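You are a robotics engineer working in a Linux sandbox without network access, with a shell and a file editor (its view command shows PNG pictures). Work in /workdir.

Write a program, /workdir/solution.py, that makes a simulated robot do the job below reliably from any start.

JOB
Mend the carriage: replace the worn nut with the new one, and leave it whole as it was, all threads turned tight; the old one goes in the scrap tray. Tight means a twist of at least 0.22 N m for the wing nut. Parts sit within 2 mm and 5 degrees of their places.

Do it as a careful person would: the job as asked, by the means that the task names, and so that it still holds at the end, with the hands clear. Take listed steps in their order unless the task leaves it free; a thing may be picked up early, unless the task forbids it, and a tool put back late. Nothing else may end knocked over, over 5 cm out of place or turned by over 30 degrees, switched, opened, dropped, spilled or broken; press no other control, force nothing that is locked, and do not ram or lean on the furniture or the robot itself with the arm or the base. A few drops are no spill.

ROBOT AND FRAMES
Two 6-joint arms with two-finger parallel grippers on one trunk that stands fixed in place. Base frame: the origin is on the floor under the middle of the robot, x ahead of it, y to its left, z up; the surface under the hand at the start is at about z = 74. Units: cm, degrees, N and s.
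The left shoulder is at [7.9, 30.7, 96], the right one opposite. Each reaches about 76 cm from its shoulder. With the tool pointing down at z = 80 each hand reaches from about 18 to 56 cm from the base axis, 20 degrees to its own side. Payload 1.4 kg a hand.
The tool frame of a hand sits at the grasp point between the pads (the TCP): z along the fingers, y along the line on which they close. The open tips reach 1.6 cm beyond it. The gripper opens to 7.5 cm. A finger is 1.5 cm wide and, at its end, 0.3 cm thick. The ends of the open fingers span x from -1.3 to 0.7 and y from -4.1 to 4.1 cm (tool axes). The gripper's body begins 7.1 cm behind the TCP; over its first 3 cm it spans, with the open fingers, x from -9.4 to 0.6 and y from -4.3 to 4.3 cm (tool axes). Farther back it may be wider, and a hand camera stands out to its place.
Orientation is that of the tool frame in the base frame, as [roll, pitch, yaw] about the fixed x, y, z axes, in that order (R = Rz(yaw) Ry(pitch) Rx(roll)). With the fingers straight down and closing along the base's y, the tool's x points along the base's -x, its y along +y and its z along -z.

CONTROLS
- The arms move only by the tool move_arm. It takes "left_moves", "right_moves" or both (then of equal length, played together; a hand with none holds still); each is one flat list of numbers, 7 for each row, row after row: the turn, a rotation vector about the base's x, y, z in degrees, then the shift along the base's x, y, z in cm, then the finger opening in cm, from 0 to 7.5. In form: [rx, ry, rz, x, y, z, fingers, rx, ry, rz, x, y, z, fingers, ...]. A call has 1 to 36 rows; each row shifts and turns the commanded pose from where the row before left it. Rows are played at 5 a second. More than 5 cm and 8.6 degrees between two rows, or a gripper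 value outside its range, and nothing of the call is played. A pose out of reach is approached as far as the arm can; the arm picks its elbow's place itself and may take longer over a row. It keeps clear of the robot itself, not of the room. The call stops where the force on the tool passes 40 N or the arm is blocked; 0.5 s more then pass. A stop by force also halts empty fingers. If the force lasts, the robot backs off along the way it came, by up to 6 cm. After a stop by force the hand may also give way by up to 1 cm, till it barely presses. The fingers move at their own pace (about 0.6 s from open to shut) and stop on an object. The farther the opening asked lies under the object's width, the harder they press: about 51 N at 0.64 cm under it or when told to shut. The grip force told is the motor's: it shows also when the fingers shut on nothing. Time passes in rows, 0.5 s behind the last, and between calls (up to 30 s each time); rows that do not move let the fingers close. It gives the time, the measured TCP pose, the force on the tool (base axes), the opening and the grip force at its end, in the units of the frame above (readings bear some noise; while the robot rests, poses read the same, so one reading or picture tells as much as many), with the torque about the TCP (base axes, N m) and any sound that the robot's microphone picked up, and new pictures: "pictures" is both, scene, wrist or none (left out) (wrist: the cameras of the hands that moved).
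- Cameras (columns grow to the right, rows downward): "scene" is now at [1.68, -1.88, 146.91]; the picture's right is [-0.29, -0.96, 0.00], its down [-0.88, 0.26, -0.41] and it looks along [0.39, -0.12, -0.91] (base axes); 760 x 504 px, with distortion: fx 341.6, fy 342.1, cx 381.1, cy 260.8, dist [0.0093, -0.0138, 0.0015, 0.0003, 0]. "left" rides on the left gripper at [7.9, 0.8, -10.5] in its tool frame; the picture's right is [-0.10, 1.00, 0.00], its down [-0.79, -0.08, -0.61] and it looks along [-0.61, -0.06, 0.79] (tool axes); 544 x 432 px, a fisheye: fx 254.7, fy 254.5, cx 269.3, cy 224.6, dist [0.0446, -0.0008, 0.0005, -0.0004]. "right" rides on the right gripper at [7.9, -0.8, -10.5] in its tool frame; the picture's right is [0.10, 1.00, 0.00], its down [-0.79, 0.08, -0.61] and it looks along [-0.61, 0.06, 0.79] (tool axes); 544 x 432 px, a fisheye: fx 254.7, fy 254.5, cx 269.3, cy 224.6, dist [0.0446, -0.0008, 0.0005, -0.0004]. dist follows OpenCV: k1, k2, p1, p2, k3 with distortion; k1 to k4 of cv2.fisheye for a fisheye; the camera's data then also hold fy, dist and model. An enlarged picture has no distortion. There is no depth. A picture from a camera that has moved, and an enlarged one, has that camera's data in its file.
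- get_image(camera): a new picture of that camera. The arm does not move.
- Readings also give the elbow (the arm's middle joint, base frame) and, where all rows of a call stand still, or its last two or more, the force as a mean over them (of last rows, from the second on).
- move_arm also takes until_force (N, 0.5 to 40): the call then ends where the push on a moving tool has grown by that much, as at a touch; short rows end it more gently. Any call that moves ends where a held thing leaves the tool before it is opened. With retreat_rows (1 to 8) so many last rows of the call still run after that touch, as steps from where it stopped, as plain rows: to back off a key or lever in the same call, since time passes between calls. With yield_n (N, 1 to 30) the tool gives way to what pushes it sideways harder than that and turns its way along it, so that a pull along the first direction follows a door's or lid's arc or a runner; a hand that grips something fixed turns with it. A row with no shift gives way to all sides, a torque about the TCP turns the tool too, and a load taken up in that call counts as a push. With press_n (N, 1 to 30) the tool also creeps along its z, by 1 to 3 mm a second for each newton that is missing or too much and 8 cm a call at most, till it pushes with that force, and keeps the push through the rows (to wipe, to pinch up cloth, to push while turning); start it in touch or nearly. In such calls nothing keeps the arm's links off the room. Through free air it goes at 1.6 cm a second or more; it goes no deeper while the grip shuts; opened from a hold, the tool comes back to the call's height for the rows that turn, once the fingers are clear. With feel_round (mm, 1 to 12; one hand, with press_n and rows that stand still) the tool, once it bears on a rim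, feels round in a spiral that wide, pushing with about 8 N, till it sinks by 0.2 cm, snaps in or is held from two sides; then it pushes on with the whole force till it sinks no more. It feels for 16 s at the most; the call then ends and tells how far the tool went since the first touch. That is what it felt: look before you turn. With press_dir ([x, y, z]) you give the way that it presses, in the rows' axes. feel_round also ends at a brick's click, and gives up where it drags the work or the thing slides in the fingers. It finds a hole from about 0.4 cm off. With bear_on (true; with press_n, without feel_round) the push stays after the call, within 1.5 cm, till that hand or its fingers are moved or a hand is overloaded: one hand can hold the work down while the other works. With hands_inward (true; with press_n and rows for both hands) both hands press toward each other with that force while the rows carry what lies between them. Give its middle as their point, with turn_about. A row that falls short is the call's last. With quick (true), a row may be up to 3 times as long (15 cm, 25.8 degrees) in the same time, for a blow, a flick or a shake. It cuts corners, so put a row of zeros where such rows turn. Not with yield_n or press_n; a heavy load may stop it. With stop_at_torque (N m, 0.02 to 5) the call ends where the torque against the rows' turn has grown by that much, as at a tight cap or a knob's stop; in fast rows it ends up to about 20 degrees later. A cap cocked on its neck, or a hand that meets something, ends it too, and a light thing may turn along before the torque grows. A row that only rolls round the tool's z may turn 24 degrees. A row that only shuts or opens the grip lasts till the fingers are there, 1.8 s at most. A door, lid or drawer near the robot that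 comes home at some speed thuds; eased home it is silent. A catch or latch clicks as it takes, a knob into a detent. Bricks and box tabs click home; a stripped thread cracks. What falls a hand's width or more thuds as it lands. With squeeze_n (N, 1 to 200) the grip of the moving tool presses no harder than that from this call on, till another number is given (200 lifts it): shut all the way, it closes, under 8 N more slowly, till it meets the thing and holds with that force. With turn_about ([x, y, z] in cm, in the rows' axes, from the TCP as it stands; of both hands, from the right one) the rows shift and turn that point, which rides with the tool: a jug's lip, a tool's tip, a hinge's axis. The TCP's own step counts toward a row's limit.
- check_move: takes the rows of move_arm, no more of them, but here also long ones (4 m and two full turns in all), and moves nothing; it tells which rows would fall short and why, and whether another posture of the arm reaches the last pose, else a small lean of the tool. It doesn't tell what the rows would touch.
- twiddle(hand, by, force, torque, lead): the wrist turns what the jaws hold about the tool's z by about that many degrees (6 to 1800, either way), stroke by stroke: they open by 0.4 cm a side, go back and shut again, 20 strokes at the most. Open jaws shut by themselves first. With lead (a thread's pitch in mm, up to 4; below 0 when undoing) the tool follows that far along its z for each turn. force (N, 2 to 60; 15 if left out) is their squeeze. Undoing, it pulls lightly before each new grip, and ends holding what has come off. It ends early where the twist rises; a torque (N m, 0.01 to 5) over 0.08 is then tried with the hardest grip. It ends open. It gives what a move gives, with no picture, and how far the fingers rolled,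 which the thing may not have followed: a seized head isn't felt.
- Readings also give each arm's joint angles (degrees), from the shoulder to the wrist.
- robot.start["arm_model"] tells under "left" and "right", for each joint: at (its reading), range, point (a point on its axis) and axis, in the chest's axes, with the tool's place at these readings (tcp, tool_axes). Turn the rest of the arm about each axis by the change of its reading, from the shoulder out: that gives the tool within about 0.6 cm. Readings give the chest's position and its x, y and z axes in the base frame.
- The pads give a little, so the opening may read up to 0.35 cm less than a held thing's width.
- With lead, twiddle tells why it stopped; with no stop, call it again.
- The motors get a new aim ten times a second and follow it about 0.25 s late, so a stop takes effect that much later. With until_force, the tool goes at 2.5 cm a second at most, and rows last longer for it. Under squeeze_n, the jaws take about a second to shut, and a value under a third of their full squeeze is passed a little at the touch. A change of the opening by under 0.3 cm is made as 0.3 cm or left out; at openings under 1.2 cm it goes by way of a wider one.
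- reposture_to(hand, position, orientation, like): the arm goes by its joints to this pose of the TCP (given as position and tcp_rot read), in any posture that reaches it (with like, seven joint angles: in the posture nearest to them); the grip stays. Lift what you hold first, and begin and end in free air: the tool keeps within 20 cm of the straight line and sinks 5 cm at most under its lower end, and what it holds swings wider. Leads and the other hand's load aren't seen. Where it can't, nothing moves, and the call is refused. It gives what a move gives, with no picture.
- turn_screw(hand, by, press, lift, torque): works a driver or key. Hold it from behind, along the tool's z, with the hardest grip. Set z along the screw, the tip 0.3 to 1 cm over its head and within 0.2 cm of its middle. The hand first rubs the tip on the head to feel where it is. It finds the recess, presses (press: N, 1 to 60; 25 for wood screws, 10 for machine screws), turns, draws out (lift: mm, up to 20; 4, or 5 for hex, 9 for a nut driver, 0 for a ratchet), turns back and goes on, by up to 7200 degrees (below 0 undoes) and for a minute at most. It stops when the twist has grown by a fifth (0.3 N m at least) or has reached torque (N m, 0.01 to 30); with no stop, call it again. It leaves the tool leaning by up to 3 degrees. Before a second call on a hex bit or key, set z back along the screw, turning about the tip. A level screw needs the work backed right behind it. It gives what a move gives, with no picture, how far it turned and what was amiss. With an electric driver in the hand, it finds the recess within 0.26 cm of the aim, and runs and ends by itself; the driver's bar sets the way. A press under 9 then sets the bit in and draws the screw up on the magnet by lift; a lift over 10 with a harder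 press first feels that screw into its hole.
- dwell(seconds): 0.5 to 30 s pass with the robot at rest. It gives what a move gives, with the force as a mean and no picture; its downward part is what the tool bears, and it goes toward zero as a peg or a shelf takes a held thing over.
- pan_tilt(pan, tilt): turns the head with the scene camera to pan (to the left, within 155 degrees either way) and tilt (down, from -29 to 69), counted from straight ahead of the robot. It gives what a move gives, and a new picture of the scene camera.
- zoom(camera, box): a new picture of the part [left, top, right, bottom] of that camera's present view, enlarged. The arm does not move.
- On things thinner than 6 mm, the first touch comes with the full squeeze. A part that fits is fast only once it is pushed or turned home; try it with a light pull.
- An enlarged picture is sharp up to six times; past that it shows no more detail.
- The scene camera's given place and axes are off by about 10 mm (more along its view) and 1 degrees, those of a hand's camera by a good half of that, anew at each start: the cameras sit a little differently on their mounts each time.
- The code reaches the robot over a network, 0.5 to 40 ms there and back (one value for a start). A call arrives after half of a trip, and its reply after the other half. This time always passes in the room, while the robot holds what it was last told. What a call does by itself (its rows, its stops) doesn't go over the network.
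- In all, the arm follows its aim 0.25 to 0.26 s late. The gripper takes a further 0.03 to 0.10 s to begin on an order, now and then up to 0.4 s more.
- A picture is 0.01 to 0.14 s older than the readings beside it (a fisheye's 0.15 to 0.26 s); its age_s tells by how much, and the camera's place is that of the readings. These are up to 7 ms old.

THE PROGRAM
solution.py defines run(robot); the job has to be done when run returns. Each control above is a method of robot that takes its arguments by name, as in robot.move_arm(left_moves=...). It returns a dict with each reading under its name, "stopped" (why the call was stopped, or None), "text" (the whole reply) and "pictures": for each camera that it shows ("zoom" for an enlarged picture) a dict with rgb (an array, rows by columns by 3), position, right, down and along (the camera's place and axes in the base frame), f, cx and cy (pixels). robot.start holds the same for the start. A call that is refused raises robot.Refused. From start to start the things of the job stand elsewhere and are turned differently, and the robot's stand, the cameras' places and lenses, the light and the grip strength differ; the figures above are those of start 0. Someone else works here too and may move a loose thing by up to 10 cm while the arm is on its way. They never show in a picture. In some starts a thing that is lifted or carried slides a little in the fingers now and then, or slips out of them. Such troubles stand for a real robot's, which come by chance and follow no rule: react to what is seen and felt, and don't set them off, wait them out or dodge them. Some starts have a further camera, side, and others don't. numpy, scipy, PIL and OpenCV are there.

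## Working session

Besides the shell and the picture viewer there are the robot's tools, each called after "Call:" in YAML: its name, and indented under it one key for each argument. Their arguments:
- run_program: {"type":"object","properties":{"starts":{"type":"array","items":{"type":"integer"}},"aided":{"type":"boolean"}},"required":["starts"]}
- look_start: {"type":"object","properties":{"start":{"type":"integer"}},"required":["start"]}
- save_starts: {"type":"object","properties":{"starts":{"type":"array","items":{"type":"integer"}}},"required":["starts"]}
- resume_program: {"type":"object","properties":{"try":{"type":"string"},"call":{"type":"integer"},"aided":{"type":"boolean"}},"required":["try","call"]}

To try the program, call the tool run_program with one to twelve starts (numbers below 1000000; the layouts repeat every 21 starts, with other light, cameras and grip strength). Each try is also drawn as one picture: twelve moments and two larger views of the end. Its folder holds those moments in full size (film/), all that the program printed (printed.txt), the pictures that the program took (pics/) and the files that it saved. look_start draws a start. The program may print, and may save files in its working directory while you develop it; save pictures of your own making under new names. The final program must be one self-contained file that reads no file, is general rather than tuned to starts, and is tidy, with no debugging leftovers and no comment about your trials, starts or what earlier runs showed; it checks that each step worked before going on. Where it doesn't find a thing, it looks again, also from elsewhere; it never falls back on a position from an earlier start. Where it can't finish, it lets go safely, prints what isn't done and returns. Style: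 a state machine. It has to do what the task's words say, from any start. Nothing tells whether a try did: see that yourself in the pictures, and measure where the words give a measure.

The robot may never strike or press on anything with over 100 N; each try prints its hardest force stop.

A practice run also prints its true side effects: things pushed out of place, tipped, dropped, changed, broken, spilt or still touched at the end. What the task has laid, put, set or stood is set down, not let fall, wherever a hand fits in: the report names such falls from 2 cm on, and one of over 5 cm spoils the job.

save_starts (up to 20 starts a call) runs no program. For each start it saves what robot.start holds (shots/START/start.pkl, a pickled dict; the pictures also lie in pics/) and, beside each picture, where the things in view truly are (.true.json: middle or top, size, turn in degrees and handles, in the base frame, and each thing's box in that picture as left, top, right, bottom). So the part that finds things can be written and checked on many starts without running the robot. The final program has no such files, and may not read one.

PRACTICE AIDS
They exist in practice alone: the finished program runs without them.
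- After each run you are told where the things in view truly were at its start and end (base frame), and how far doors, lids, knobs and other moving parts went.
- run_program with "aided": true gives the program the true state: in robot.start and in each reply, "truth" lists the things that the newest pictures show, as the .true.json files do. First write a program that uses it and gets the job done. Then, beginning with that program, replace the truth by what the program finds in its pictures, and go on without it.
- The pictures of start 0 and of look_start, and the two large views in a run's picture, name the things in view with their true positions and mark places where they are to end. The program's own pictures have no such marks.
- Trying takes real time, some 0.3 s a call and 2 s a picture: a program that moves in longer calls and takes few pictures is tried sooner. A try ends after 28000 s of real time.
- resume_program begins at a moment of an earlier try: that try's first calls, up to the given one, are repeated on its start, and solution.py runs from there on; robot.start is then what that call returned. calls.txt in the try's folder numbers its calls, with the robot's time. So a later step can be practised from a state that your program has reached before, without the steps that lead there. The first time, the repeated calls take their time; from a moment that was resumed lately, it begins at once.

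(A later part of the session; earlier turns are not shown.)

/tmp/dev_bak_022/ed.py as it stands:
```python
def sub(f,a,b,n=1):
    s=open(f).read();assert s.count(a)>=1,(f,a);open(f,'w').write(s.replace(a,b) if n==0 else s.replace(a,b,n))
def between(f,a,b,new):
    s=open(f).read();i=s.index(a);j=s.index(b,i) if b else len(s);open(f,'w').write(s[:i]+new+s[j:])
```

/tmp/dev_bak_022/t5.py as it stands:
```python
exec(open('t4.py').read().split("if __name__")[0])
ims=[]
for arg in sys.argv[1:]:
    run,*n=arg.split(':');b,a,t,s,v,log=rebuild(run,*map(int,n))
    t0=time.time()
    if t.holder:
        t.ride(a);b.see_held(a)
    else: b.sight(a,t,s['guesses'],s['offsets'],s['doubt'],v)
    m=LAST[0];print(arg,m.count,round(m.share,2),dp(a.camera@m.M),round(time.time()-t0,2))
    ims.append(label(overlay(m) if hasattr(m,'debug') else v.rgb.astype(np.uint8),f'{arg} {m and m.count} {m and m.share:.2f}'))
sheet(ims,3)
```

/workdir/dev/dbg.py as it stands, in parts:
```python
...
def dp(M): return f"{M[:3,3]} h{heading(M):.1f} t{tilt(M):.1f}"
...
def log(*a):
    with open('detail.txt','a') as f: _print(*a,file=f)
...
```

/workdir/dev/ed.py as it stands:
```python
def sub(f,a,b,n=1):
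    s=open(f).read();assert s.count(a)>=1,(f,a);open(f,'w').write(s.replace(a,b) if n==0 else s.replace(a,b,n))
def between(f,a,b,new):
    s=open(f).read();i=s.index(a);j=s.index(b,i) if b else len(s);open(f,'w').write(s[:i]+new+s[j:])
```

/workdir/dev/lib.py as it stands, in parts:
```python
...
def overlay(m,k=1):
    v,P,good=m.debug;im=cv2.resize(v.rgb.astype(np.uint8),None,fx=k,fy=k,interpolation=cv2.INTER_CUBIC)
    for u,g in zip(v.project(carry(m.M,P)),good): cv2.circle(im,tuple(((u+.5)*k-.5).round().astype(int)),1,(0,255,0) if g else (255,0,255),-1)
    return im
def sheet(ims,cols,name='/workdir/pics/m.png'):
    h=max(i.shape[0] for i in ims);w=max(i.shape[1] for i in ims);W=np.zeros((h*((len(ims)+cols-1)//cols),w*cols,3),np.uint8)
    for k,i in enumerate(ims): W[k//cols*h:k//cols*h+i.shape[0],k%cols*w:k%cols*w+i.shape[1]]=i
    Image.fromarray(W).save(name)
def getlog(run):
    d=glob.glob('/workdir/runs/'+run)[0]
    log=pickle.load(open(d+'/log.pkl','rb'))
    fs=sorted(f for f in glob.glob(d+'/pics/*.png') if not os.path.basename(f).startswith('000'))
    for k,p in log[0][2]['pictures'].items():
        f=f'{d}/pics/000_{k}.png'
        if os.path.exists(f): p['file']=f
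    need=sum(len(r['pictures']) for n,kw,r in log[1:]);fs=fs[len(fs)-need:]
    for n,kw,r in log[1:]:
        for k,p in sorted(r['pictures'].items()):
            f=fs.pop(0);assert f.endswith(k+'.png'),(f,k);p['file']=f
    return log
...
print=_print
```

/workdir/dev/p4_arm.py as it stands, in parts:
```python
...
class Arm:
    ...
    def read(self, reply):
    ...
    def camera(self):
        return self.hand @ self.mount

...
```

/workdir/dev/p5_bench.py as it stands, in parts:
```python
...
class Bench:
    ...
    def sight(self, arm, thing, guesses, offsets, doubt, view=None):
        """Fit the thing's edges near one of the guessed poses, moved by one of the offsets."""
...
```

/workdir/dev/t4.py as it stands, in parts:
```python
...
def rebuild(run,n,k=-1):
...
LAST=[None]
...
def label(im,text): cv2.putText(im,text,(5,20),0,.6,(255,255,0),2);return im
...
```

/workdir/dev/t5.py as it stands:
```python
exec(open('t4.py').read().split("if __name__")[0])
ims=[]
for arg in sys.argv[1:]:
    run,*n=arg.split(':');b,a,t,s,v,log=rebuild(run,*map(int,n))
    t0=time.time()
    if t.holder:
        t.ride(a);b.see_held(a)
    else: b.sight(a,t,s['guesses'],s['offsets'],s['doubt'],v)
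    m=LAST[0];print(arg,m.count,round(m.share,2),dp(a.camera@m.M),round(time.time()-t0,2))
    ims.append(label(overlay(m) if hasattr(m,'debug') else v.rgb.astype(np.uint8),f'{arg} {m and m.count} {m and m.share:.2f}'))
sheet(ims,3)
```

View /workdir/pics/m.png

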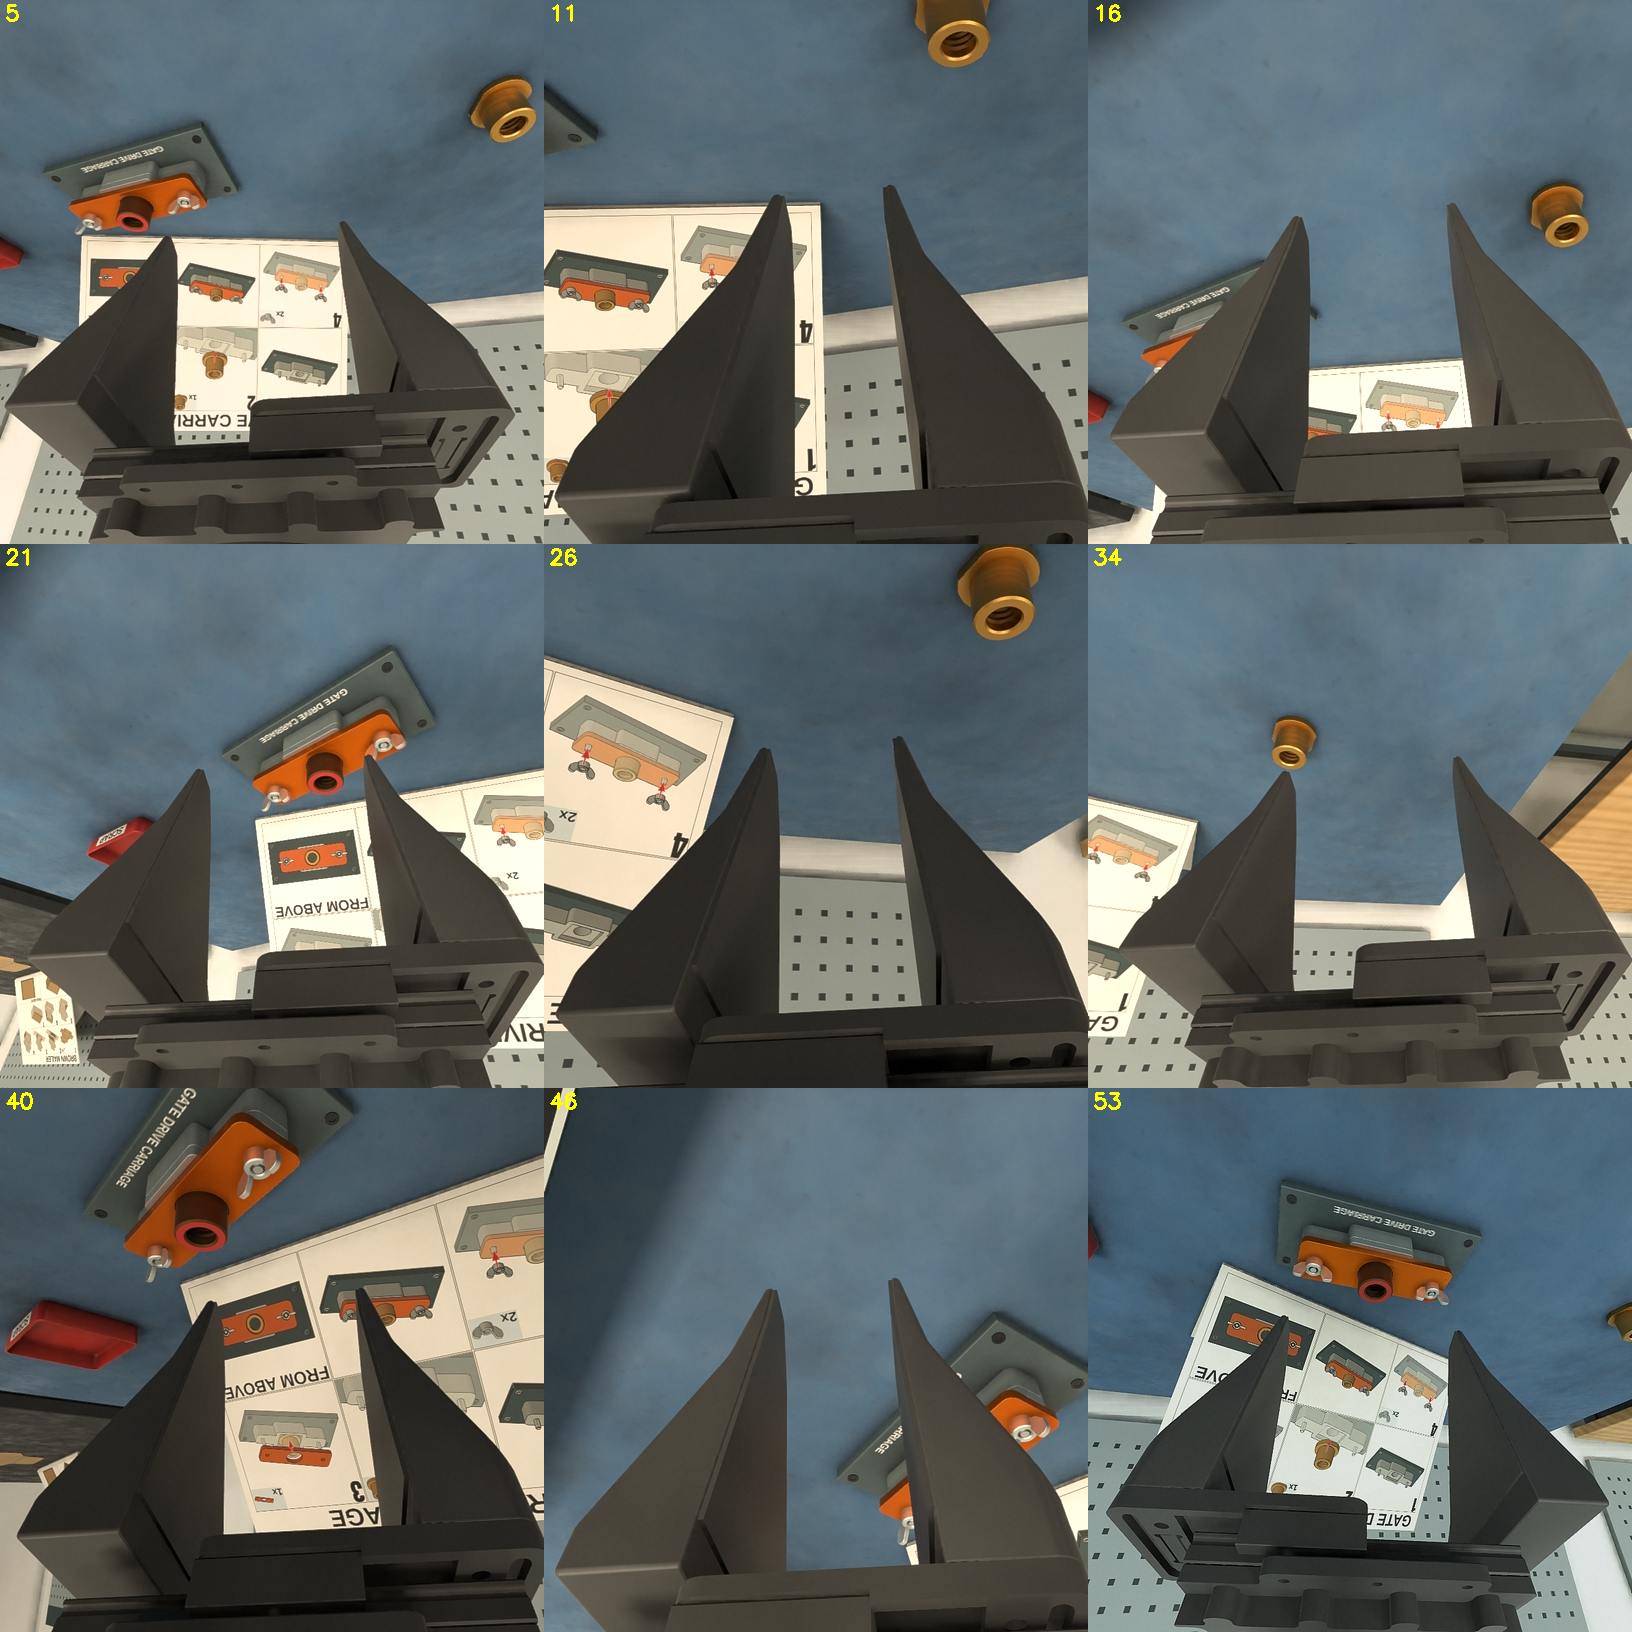

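```bash
cd /workdir/dev && python3 - <<'E'
exec(open('ed.py').read())
sub('lib.py',"if not os.path.basename(f).startswith('000'))","if not os.path.basename(f).startswith('000'));fs.sort(key=lambda f:int(os.path.basename(f).split('_')[0]))")
E
python3 t5.py 030_start105:6 030_start11:6 030_start114:6 030_start117:6 030_start120:6 030_start17:6 030_start105:27 030_start118:25 030_start110:29
```

```text
030_start105:6 136 0.81 [47.76 -5.81 71.52] h-0.1 t2.6 0.61
030_start11:6 156 0.83 [52.23 17.6  72.67] h0.6 t1.1 0.7
030_start114:6 153 0.85 [54.56 14.96 75.41] h1.1 t5.9 0.74
030_start117:6 158 0.87 [49.08 11.47 74.45] h-1.1 t2.9 0.86
030_start120:6 156 0.83 [53.49  6.67 73.93] h-3.4 t2.1 0.91
030_start17:6 164 0.88 [53.27 11.44 74.1 ] h1.0 t2.2 0.83
030_start105:27 114 0.86 [49.5  -8.06 74.77] h-3.9 t2.6 0.77
030_start118:25 115 0.84 [48.15  3.25 74.12] h-0.0 t3.1 0.6
030_start110:29 146 0.87 [48.26  3.45 74.05] h1.6 t2.7 0.67
```

View /workdir/pics/m.png

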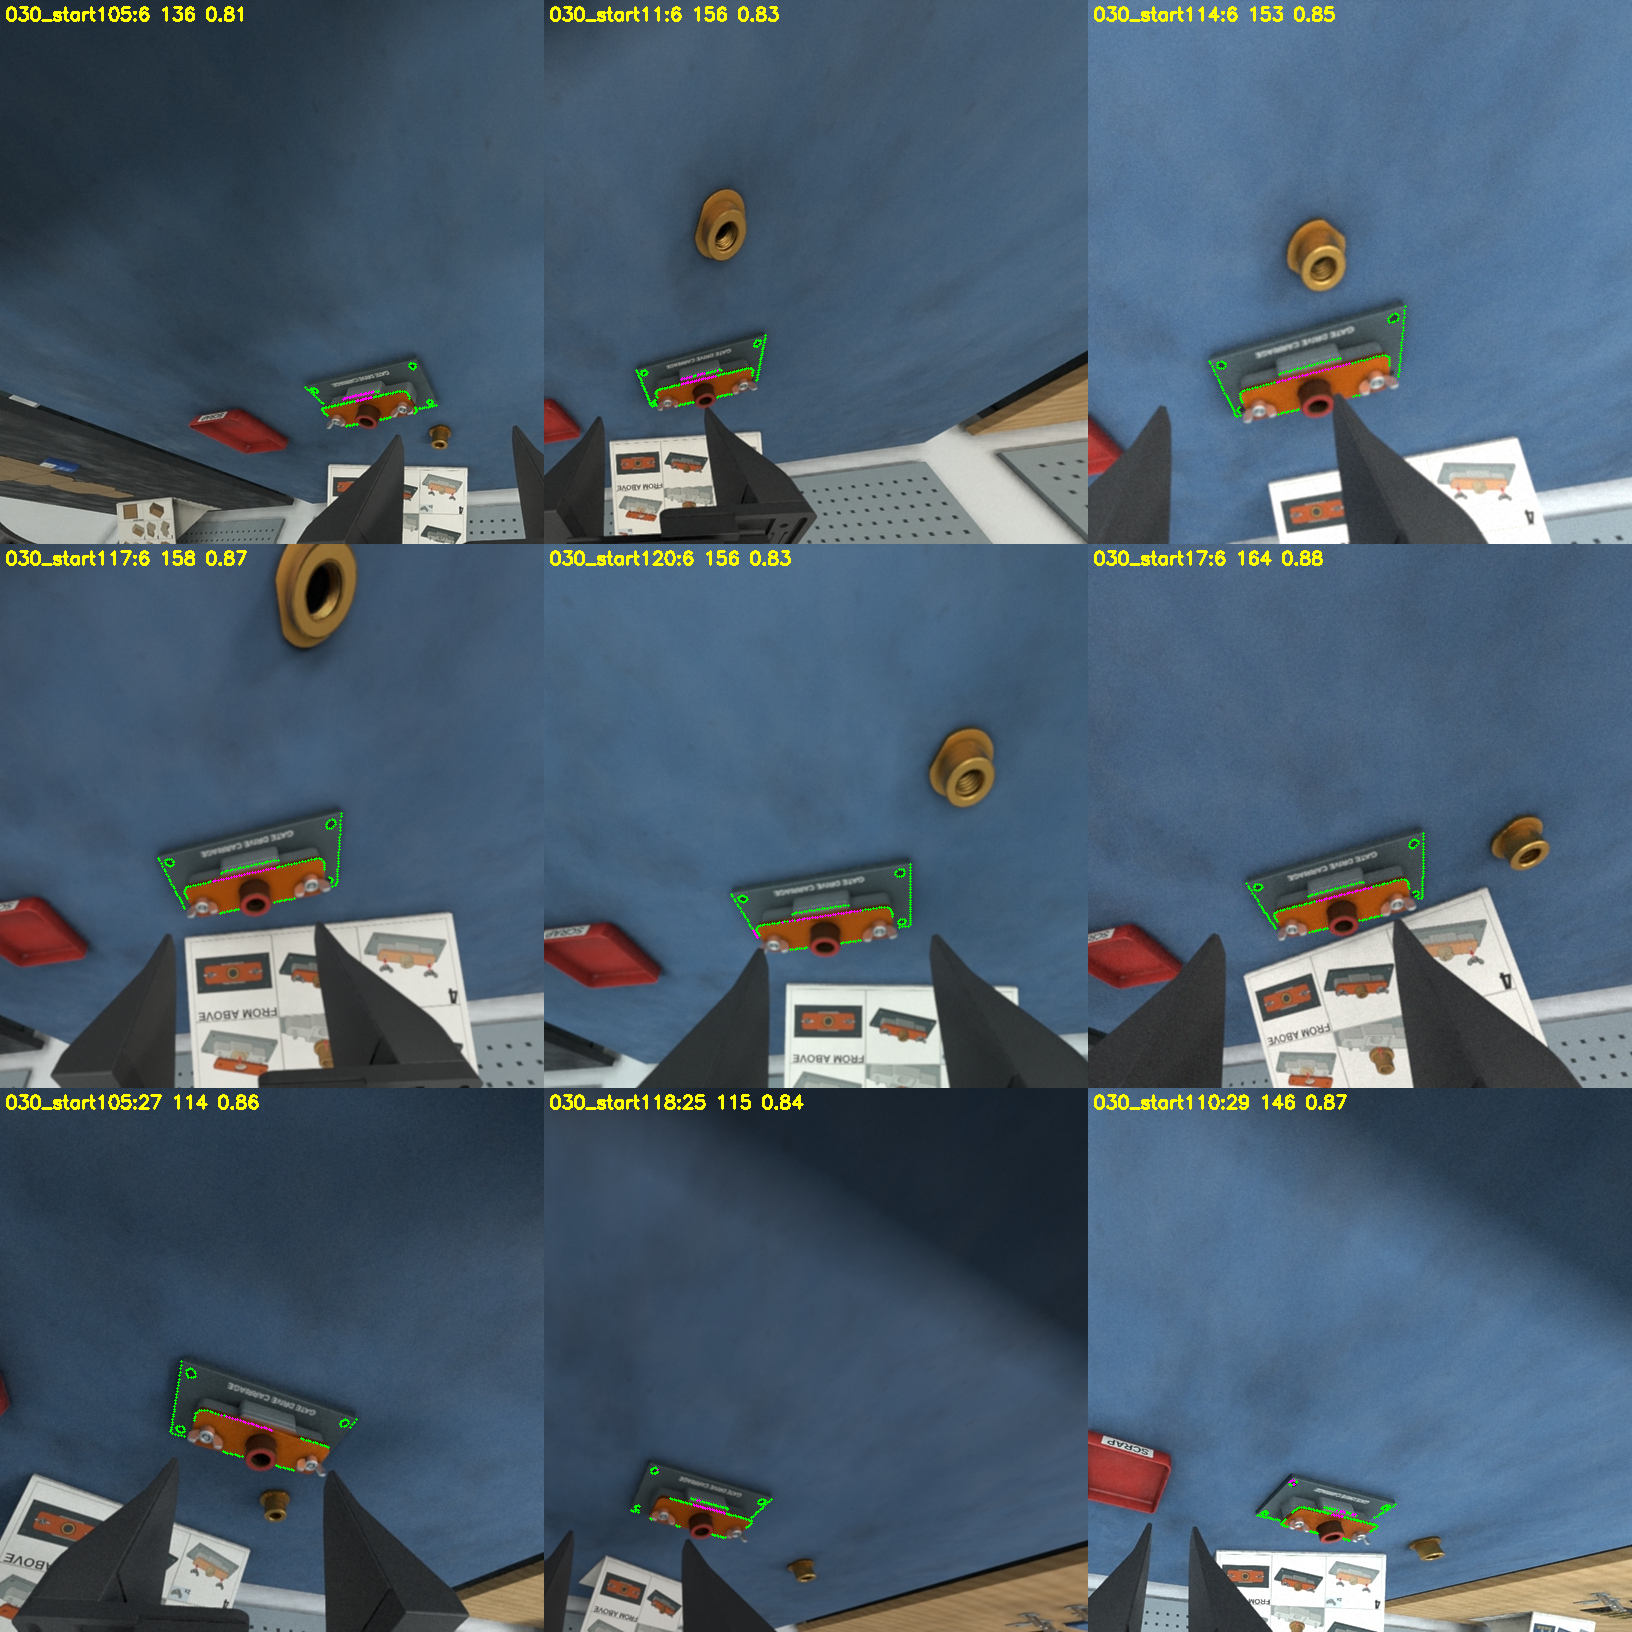

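```bash
cd /workdir/dev && cat > t11.py <<'E'
exec(open('lib.py').read())
import sys
for d in sorted(glob.glob('/workdir/runs/030_*')+glob.glob('/workdir/runs/028_*')+glob.glob('/workdir/runs/025_*')):
  for side in('left','right'):
    fs=sorted(f for f in glob.glob(d+f'/pics/0??_{side}.png') if '000_' not in f)
    if not fs: continue
    im=np.array(Image.open(fs[0]).convert('RGB')).astype(float);r,g,b=np.moveaxis(im,-1,0)
    L=np.log((b+1)/(r+1));B=(b-r)/(b+r+1)
    tab=(B>.12)&(r+g+b>100);tab[300:]=False
    lum=np.median(g[tab]);white=(g>1.7*lum)&(np.abs(B)<.25);
    warm=(B<-.3)&(r>60);fing=im[330:400,200:340].reshape(-1,3);
    print(d.split('/')[-1],side[0],f'table B {np.median(B[tab]):.2f} L {np.median(L[tab]):.2f} ({np.percentile(L[tab],3):.2f}) lum {lum:.0f} | white B {np.median(B[white]):.2f} L {np.median(L[white]):.2f} n {white.sum()} g {np.median(g[white]):.0f}| diff {np.median(L[tab])-np.median(L[white]):.2f} | warm L {np.percentile(L[warm],[10,50,90])}')
E
python3 t11.py 2>/dev/null
```

```text
025_start1 l table B 0.33 L 0.68 (0.29) lum 62 | white B 0.06 L 0.13 n 36721 g 145| diff 0.56 | warm L [-2.31 -1.16 -0.73]
025_start1 r table B 0.29 L 0.60 (0.33) lum 86 | white B 0.05 L 0.09 n 47054 g 169| diff 0.51 | warm L [-2.29 -1.15 -0.83]
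025_start11 l table B 0.24 L 0.48 (0.41) lum 82 | white B -0.01 L -0.02 n 27597 g 191| diff 0.50 | warm L [-2.46 -1.26 -0.85]
025_start11 r table B 0.24 L 0.49 (0.41) lum 83 | white B -0.00 L -0.00 n 28816 g 190| diff 0.50 | warm L [-1.52 -1.16 -0.75]
025_start12 l table B 0.27 L 0.55 (0.46) lum 84 | white B 0.02 L 0.04 n 34482 g 178| diff 0.51 | warm L [-2.62 -1.26 -0.86]
025_start12 r table B 0.23 L 0.47 (0.40) lum 87 | white B -0.01 L -0.01 n 37956 g 173| diff 0.48 | warm L [-1.81 -1.22 -0.81]
025_start13 l table B 0.27 L 0.55 (0.44) lum 88 | white B 0.01 L 0.02 n 20863 g 203| diff 0.53 | warm L [-2.53 -1.26 -0.82]
025_start13 r table B 0.26 L 0.54 (0.45) lum 74 | white B 0.01 L 0.03 n 31777 g 154| diff 0.51 | warm L [-2.34 -1.22 -0.79]
025_start15 l table B 0.28 L 0.58 (0.47) lum 70 | white B 0.03 L 0.05 n 22953 g 165| diff 0.53 | warm L [-2.52 -1.24 -0.82]
025_start15 r table B 0.28 L 0.57 (0.46) lum 75 | white B 0.03 L 0.05 n 26002 g 165| diff 0.52 | warm L [-1.82 -1.17 -0.77]
025_start17 l table B 0.26 L 0.53 (0.45) lum 91 | white B -0.01 L -0.03 n 31242 g 202| diff 0.56 | warm L [-2.33 -1.2  -0.76]
025_start17 r table B 0.26 L 0.53 (0.46) lum 92 | white B 0.01 L 0.03 n 37169 g 208| diff 0.50 | warm L [-1.68 -1.15 -0.8 ]
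025_start18 l table B 0.26 L 0.52 (0.45) lum 83 | white B 0.01 L 0.02 n 39243 g 168| diff 0.50 | warm L [-2.57 -1.26 -0.82]
025_start18 r table B 0.25 L 0.51 (0.43) lum 75 | white B 0.02 L 0.05 n 45323 g 154| diff 0.47 | warm L [-1.72 -1.19 -0.81]
025_start19 l table B 0.29 L 0.60 (0.42) lum 75 | white B 0.03 L 0.06 n 30906 g 181| diff 0.54 | warm L [-2.5  -1.24 -0.76]
025_start19 r table B 0.25 L 0.50 (0.43) lum 79 | white B 0.01 L 0.01 n 37751 g 153| diff 0.49 | warm L [-2.48 -1.26 -0.76]
025_start2 l table B 0.28 L 0.57 (0.47) lum 88 | white B 0.02 L 0.04 n 17322 g 200| diff 0.53 | warm L [-2.23 -1.2  -0.84]
025_start2 r table B 0.28 L 0.58 (0.38) lum 85 | white B 0.03 L 0.07 n 32977 g 186| diff 0.52 | warm L [-2.26 -1.16 -0.83]
025_start3 l table B 0.24 L 0.49 (0.41) lum 64 | white B -0.02 L -0.04 n 36871 g 152| diff 0.53 | warm L [-2.61 -1.25 -0.67]
025_start3 r table B 0.22 L 0.45 (0.38) lum 77 | white B -0.03 L -0.06 n 19453 g 178| diff 0.51 | warm L [-2.52 -1.25 -0.64]
025_start5 l table B 0.23 L 0.46 (0.39) lum 81 | white B -0.02 L -0.05 n 41258 g 184| diff 0.51 | warm L [-2.62 -1.29 -0.71]
025_start5 r table B 0.25 L 0.50 (0.43) lum 77 | white B 0.00 L 0.01 n 39784 g 147| diff 0.49 | warm L [-2.35 -1.21 -0.76]
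025_start7 l table B 0.26 L 0.53 (0.44) lum 74 | white B 0.02 L 0.03 n 46127 g 149| diff 0.50 | warm L [-2.73 -1.32 -0.88]
025_start7 r table B 0.27 L 0.54 (0.46) lum 75 | white B 0.02 L 0.04 n 32874 g 150| diff 0.50 | warm L [-1.81 -1.18 -0.86]
028_start10 l table B 0.25 L 0.50 (0.42) lum 96 | white B -0.00 L -0.00 n 28403 g 215| diff 0.50 | warm L [-2.49 -1.25 -0.82]
028_start10 r table B 0.22 L 0.45 (0.39) lum 101 | white B -0.02 L -0.04 n 30634 g 226| diff 0.49 | warm L [-1.79 -1.21 -0.72]
028_start11 l table B 0.24 L 0.48 (0.41) lum 82 | white B -0.01 L -0.02 n 27654 g 191| diff 0.50 | warm L [-2.47 -1.26 -0.86]
028_start11 r table B 0.24 L 0.49 (0.41) lum 83 | white B -0.00 L -0.01 n 28713 g 190| diff 0.50 | warm L [-1.51 -1.16 -0.76]
028_start17 l table B 0.26 L 0.53 (0.45) lum 91 | white B -0.01 L -0.03 n 31448 g 202| diff 0.56 | warm L [-2.33 -1.2  -0.76]
028_start17 r table B 0.26 L 0.53 (0.46) lum 92 | white B 0.01 L 0.03 n 37664 g 208| diff 0.50 | warm L [-1.67 -1.15 -0.81]
028_start18 l table B 0.26 L 0.52 (0.45) lum 83 | white B 0.01 L 0.02 n 39378 g 168| diff 0.50 | warm L [-2.57 -1.27 -0.82]
028_start18 r table B 0.25 L 0.51 (0.43) lum 75 | white B 0.02 L 0.04 n 45444 g 154| diff 0.46 | warm L [-1.72 -1.19 -0.8 ]
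028_start4 l table B 0.25 L 0.51 (0.42) lum 73 | white B -0.00 L -0.01 n 38069 g 169| diff 0.52 | warm L [-2.64 -1.29 -0.87]
028_start4 r table B 0.28 L 0.56 (0.44) lum 82 | white B 0.04 L 0.07 n 37348 g 160| diff 0.49 | warm L [-1.83 -1.14 -0.87]
028_start6 l table B 0.30 L 0.62 (0.34) lum 108 | white B 0.04 L 0.08 n 18055 g 242| diff 0.54 | warm L [-2.32 -1.16 -0.84]
028_start6 r table B 0.29 L 0.59 (0.42) lum 76 | white B 0.04 L 0.08 n 32711 g 159| diff 0.51 | warm L [-1.78 -1.14 -0.88]
028_start8 l table B 0.25 L 0.51 (0.44) lum 79 | white B -0.02 L -0.03 n 36167 g 183| diff 0.54 | warm L [-2.56 -1.26 -0.78]
028_start8 r table B 0.25 L 0.51 (0.43) lum 88 | white B 0.00 L 0.00 n 39128 g 189| diff 0.51 | warm L [-2.29 -1.2  -0.77]
028_start9 l table B 0.22 L 0.45 (0.38) lum 87 | white B -0.04 L -0.08 n 15140 g 198| diff 0.53 | warm L [-2.61 -1.32 -0.87]
028_start9 r table B 0.23 L 0.47 (0.39) lum 93 | white B -0.01 L -0.02 n 17004 g 215| diff 0.49 | warm L [-1.63 -1.2  -0.75]
030_start105 l table B 0.25 L 0.50 (0.42) lum 84 | white B 0.00 L 0.01 n 36379 g 189| diff 0.49 | warm L [-2.48 -1.31 -0.82]
030_start105 r table B 0.27 L 0.56 (0.41) lum 74 | white B 0.06 L 0.11 n 45384 g 162| diff 0.45 | warm L [-2.41 -1.19 -0.9 ]
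030_start106 l table B 0.16 L 0.31 (0.26) lum 96 | white B -0.10 L -0.19 n 30113 g 223| diff 0.50 | warm L [-2.39 -1.28 -0.72]
030_start106 r table B 0.25 L 0.51 (0.44) lum 92 | white B -0.02 L -0.03 n 27400 g 209| diff 0.54 | warm L [-2.61 -1.24 -0.73]
030_start107 l table B 0.27 L 0.54 (0.47) lum 79 | white B 0.01 L 0.02 n 26521 g 175| diff 0.52 | warm L [-2.49 -1.28 -0.72]
030_start107 r table B 0.23 L 0.46 (0.39) lum 71 | white B -0.05 L -0.10 n 25043 g 162| diff 0.56 | warm L [-2.63 -1.28 -0.65]
030_start108 l table B 0.20 L 0.39 (0.34) lum 103 | white B -0.04 L -0.08 n 32758 g 232| diff 0.48 | warm L [-2.4  -1.24 -0.67]
030_start108 r table B 0.22 L 0.44 (0.38) lum 107 | white B -0.03 L -0.06 n 20621 g 239| diff 0.50 | warm L [-2.44 -1.25 -0.71]
030_start11 l table B 0.24 L 0.49 (0.42) lum 71 | white B -0.01 L -0.02 n 29244 g 163| diff 0.51 | warm L [-2.57 -1.29 -0.85]
030_start11 r table B 0.24 L 0.49 (0.41) lum 82 | white B -0.00 L -0.01 n 29025 g 187| diff 0.50 | warm L [-1.5  -1.17 -0.75]
030_start110 l table B 0.31 L 0.64 (0.31) lum 100 | white B 0.04 L 0.09 n 28841 g 227| diff 0.56 | warm L [-2.18 -1.1  -0.75]
030_start110 r table B 0.29 L 0.59 (0.35) lum 110 | white B 0.02 L 0.03 n 20194 g 241| diff 0.56 | warm L [-2.01 -1.1  -0.84]
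030_start114 l table B 0.28 L 0.56 (0.45) lum 93 | white B 0.02 L 0.05 n 19714 g 196| diff 0.52 | warm L [-2.2  -1.16 -0.82]
030_start114 r table B 0.31 L 0.65 (0.27) lum 108 | white B 0.07 L 0.14 n 30169 g 211| diff 0.50 | warm L [-1.41 -0.97 -0.78]
030_start117 l table B 0.25 L 0.52 (0.44) lum 102 | white B 0.00 L 0.00 n 34866 g 222| diff 0.51 | warm L [-2.39 -1.21 -0.8 ]
030_start117 r table B 0.24 L 0.49 (0.41) lum 91 | white B 0.00 L 0.00 n 37350 g 179| diff 0.49 | warm L [-1.77 -1.17 -0.84]
030_start118 l table B 0.24 L 0.49 (0.42) lum 64 | white B -0.02 L -0.05 n 20740 g 148| diff 0.53 | warm L [-2.83 -1.36 -0.67]
030_start118 r table B 0.26 L 0.54 (0.46) lum 69 | white B 0.01 L 0.02 n 27338 g 155| diff 0.51 | warm L [-2.4  -1.23 -0.78]
030_start119 l table B 0.34 L 0.71 (0.26) lum 90 | white B 0.10 L 0.19 n 33455 g 202| diff 0.52 | warm L [-2.19 -1.1  -0.79]
030_start119 r table B 0.29 L 0.60 (0.33) lum 79 | white B 0.05 L 0.10 n 38120 g 161| diff 0.50 | warm L [-2.14 -1.13 -0.9 ]
030_start120 l table B 0.28 L 0.58 (0.42) lum 90 | white B 0.02 L 0.04 n 24177 g 212| diff 0.54 | warm L [-2.24 -1.16 -0.77]
030_start120 r table B 0.30 L 0.62 (0.43) lum 84 | white B 0.06 L 0.11 n 33367 g 160| diff 0.51 | warm L [-1.5  -1.08 -0.83]
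030_start17 l table B 0.26 L 0.54 (0.44) lum 86 | white B -0.01 L -0.03 n 30702 g 192| diff 0.57 | warm L [-2.38 -1.22 -0.77]
030_start17 r table B 0.26 L 0.53 (0.46) lum 90 | white B 0.01 L 0.03 n 37714 g 204| diff 0.50 | warm L [-1.69 -1.15 -0.81]
```

```bash
cd /workdir/runs; for d in 030_* ; do echo "== $d"; awk '/STATE take_off_wing/{p=1} p{print}' $d/detail.txt | grep " carriage " | awk '$5<0.88' | cut -c1-170; done | head -120
```

```text
== 030_start105
== 030_start106
== 030_start107
== 030_start108
== 030_start11
  [574] l carriage 74 0.80 off [ 0.06  0.23 -0.21 -0.01 -0.15 -0.16]
  [575] l carriage 73 0.84 off [ 0.18  0.59 -0.05 -0.03 -0.17 -0.17]
  [802] l carriage 53 0.68 off [-0.12  0.28 -0.19  0.06 -0.07 -0.06]
  [813] l carriage 49 0.63 off [-0.11  0.21 -0.23  0.06 -0.08 -0.05]
  [823] l carriage 51 0.63 off [-0.01 -0.01 -0.23  0.1  -0.09 -0.03]
  [832] l carriage 51 0.66 off [-0.27  0.34 -0.24  0.07 -0.08 -0.06]
  [843] l carriage 63 0.83 off [-0.42 -1.08 -0.07  0.01 -0.23 -0.09]
  [908] l carriage 88 0.75 off [ 0.4   0.33 -0.12  0.03  0.16 -0.07]
  [927] l carriage 87 0.71 off [ 0.41  0.22 -0.11 -0.02  0.16 -0.06]
  [940] l carriage 86 0.73 off [ 0.38  0.31 -0.09 -0.02  0.11 -0.07]
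  [960] l carriage 87 0.79 off [ 0.31  0.27 -0.12 -0.01  0.07 -0.07]
  [968] l carriage 85 0.82 off [ 0.27  0.36 -0.09 -0.02  0.04 -0.07]
  [1017] l carriage 87 0.81 off [ 0.23  0.41 -0.    0.    0.09 -0.07]
== 030_start110
  [767] l carriage 65 0.81 off [ 0.19 -0.27 -0.22 -0.1  -0.03 -0.05]
  [802] l carriage 66 0.81 off [ 0.1  -0.23 -0.18 -0.08 -0.02 -0.04]
== 030_start114
  [175] l carriage 134 0.86 off [ 0.07 -0.26  0.   -0.13  0.33 -0.19]
  [344] r carriage 55 0.31 off [-0.99 -0.5  -1.78  0.72 -0.01 -0.65]
  [345] r carriage 93 0.47 off [-0.47 -0.88 -6.3   0.09  0.13 -0.97]
  [358] r carriage 68 0.37 off [-1.46 -1.08 -0.37  0.36 -0.01 -0.45]
  [359] r carriage 73 0.39 off [ 0.31 -0.4  -4.8   0.37  0.36 -1.18]
  [372] r carriage 61 0.33 off [-1.8  -0.72 -0.52  0.31  0.01 -0.36]
  [373] r carriage 83 0.43 off [-0.21 -1.03 -5.95  0.16  0.3  -1.02]
  [386] r carriage 65 0.31 off [-1.33 -0.22 -0.21  0.38  0.11 -0.57]
  [387] r carriage 78 0.41 off [ 1.03 -0.16 -3.78  0.55  0.51 -1.37]
== 030_start117
  [344] r carriage 51 0.24 off [ 0.4   0.74  0.39  0.79  0.68 -0.22]
  [345] r carriage 161 0.82 off [-0.28  0.78  0.19  2.29  1.54  2.4 ]
  [474] l carriage 101 0.79 off [ 0.15  0.11  0.06  0.11 -0.02  0.01]
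  [475] l carriage 114 0.75 off [ 0.64 -0.05  0.16  0.12  0.02 -0.04]
  [476] l carriage 100 0.79 off [ 0.03  0.31 -0.04 -0.01 -0.02 -0.02]
  [477] l carriage 110 0.72 off [ 0.37  0.05  0.05  0.01  0.01 -0.04]
  [753] l carriage 72 0.78 off [ 0.3   0.23 -0.07  0.03  0.06 -0.1 ]
  [761] l carriage 73 0.84 off [ 0.38  0.27 -0.02  0.02  0.08 -0.11]
  [787] l carriage 71 0.72 off [ 0.36  0.27 -0.06  0.02  0.07 -0.09]
  [794] l carriage 73 0.69 off [ 0.28  0.33 -0.01  0.01  0.07 -0.08]
  [802] l carriage 69 0.72 off [ 0.25  0.32 -0.13 -0.01  0.01 -0.08]
  [810] l carriage 70 0.70 off [ 0.31  0.35 -0.02  0.02  0.05 -0.08]
  [818] l carriage 70 0.69 off [ 0.32  0.31 -0.05  0.02  0.03 -0.08]
== 030_start118
== 030_start119
  [983] r carriage 59 0.87 off [ 0.94 -0.97 -0.7   0.2  -0.09  0.27]
  [1010] r carriage 50 0.67 off [-0.21  0.45 -0.29  0.03  0.01 -0.11]
  [1154] l carriage 60 0.58 off [-0.15  0.41  0.06 -0.   -0.17  0.18]
  [1183] l carriage 60 0.65 off [-0.19  0.51  0.   -0.06 -0.21  0.16]
  [1200] l carriage 113 0.82 off [-0.22  0.16 -0.25  0.04 -0.07 -0.02]
== 030_start120
  [40] r carriage 51 0.46 off [ 0.05  0.48  0.21 -0.81  1.17  0.26]
  [41] r carriage 83 0.67 off [ 0.21  1.86  1.54 -1.18  1.1   0.53]
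  [42] r carriage 81 0.66 off [ 0.57  1.03  0.3  -0.95  0.67  0.51]
  [288] l carriage 121 0.82 off [ 0.04 -0.35  0.07  0.07  0.1   0.16]
  [319] l carriage 119 0.83 off [ 0.04 -0.1  -0.09  0.03  0.02  0.08]
  [916] l carriage 97 0.73 off [ 0.42  0.27  0.21  0.15 -0.   -0.17]
  [920] l carriage 85 0.70 off [ 0.15  0.25  0.2   0.18  0.01 -0.1 ]
  [927] l carriage 54 0.70 off [ 0.05  0.31 -0.23 -0.   -0.27  0.01]
  [943] l carriage 58 0.60 off [ 0.09  0.23 -0.15  0.01 -0.35  0.1 ]
  [959] l carriage 56 0.58 off [ 0.29  0.67 -0.16 -0.01 -0.25  0.03]
  [974] l carriage 55 0.59 off [ 0.19  0.5  -0.09 -0.02 -0.28  0.06]
  [982] l carriage 64 0.67 off [ 0.09  0.3  -0.18 -0.02 -0.35  0.16]
  [983] l carriage 131 0.78 off [ 0.47 -0.81 -0.23 -0.03 -0.1  -0.1 ]
  [991] l carriage 59 0.61 off [ 0.04  0.49 -0.1  -0.02 -0.32  0.17]
  [1006] l carriage 79 0.79 off [ 0.08 -0.51 -0.16 -0.02 -0.03 -0.06]
== 030_start17
  [650] l carriage 113 0.82 off [-0.18 -0.11 -0.5  -0.16  0.03 -0.06]
```

```bash
cd /workdir/dev && cat > t12.py <<'E'
# t12.py RUN:n ... carriage overlays (first sighting of that call)
exec(open('t4.py').read().split("if __name__")[0])
ims=[]
for arg in sys.argv[1:]:
    run,*n=arg.split(':');b,a,t,s,v,log=rebuild(run,int(n[0]),int(n[1]) if n[1:] else 0)
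    b.sight(a,t,s['guesses'],s['offsets'],s['doubt'],v)
    m=LAST[0];print(arg,t.name,m.count,round(m.share,2),dp(a.camera@m.M))
    ims.append(label(overlay(m) if hasattr(m,'debug') else v.rgb.astype(np.uint8),f'{arg} {m and m.count} {m and m.share:.2f}'))
sheet(ims,3)
E
python3 t12.py 030_start120:916 030_start120:959 030_start120:983 030_start11:813 030_start11:927 030_start117:794 030_start117:477 030_start119:1154 030_start120:41
```

```text
030_start120:916 carriage 97 0.73 [53.64  6.66 73.83] h-3.2 t0.5
030_start120:959 carriage 56 0.58 [53.46  6.43 74.03] h-3.6 t0.7
030_start120:983 carriage 131 0.78 [53.46  6.58 73.9 ] h-3.7 t0.9
030_start11:813 carriage 49 0.63 [52.29 17.53 73.95] h0.4 t0.2
030_start11:927 carriage 87 0.71 [52.21 17.76 73.94] h0.5 t0.5
030_start117:794 carriage 73 0.69 [49.09 11.54 73.92] h-1.1 t0.4
030_start117:477 carriage 110 0.72 [49.09 11.48 73.96] h-1.0 t0.4
030_start119:1154 carriage 60 0.58 [48.66  2.31 74.18] h2.7 t0.4
030_start120:41 carriage 83 0.67 [52.38  7.84 74.53] h-1.9 t1.9
```

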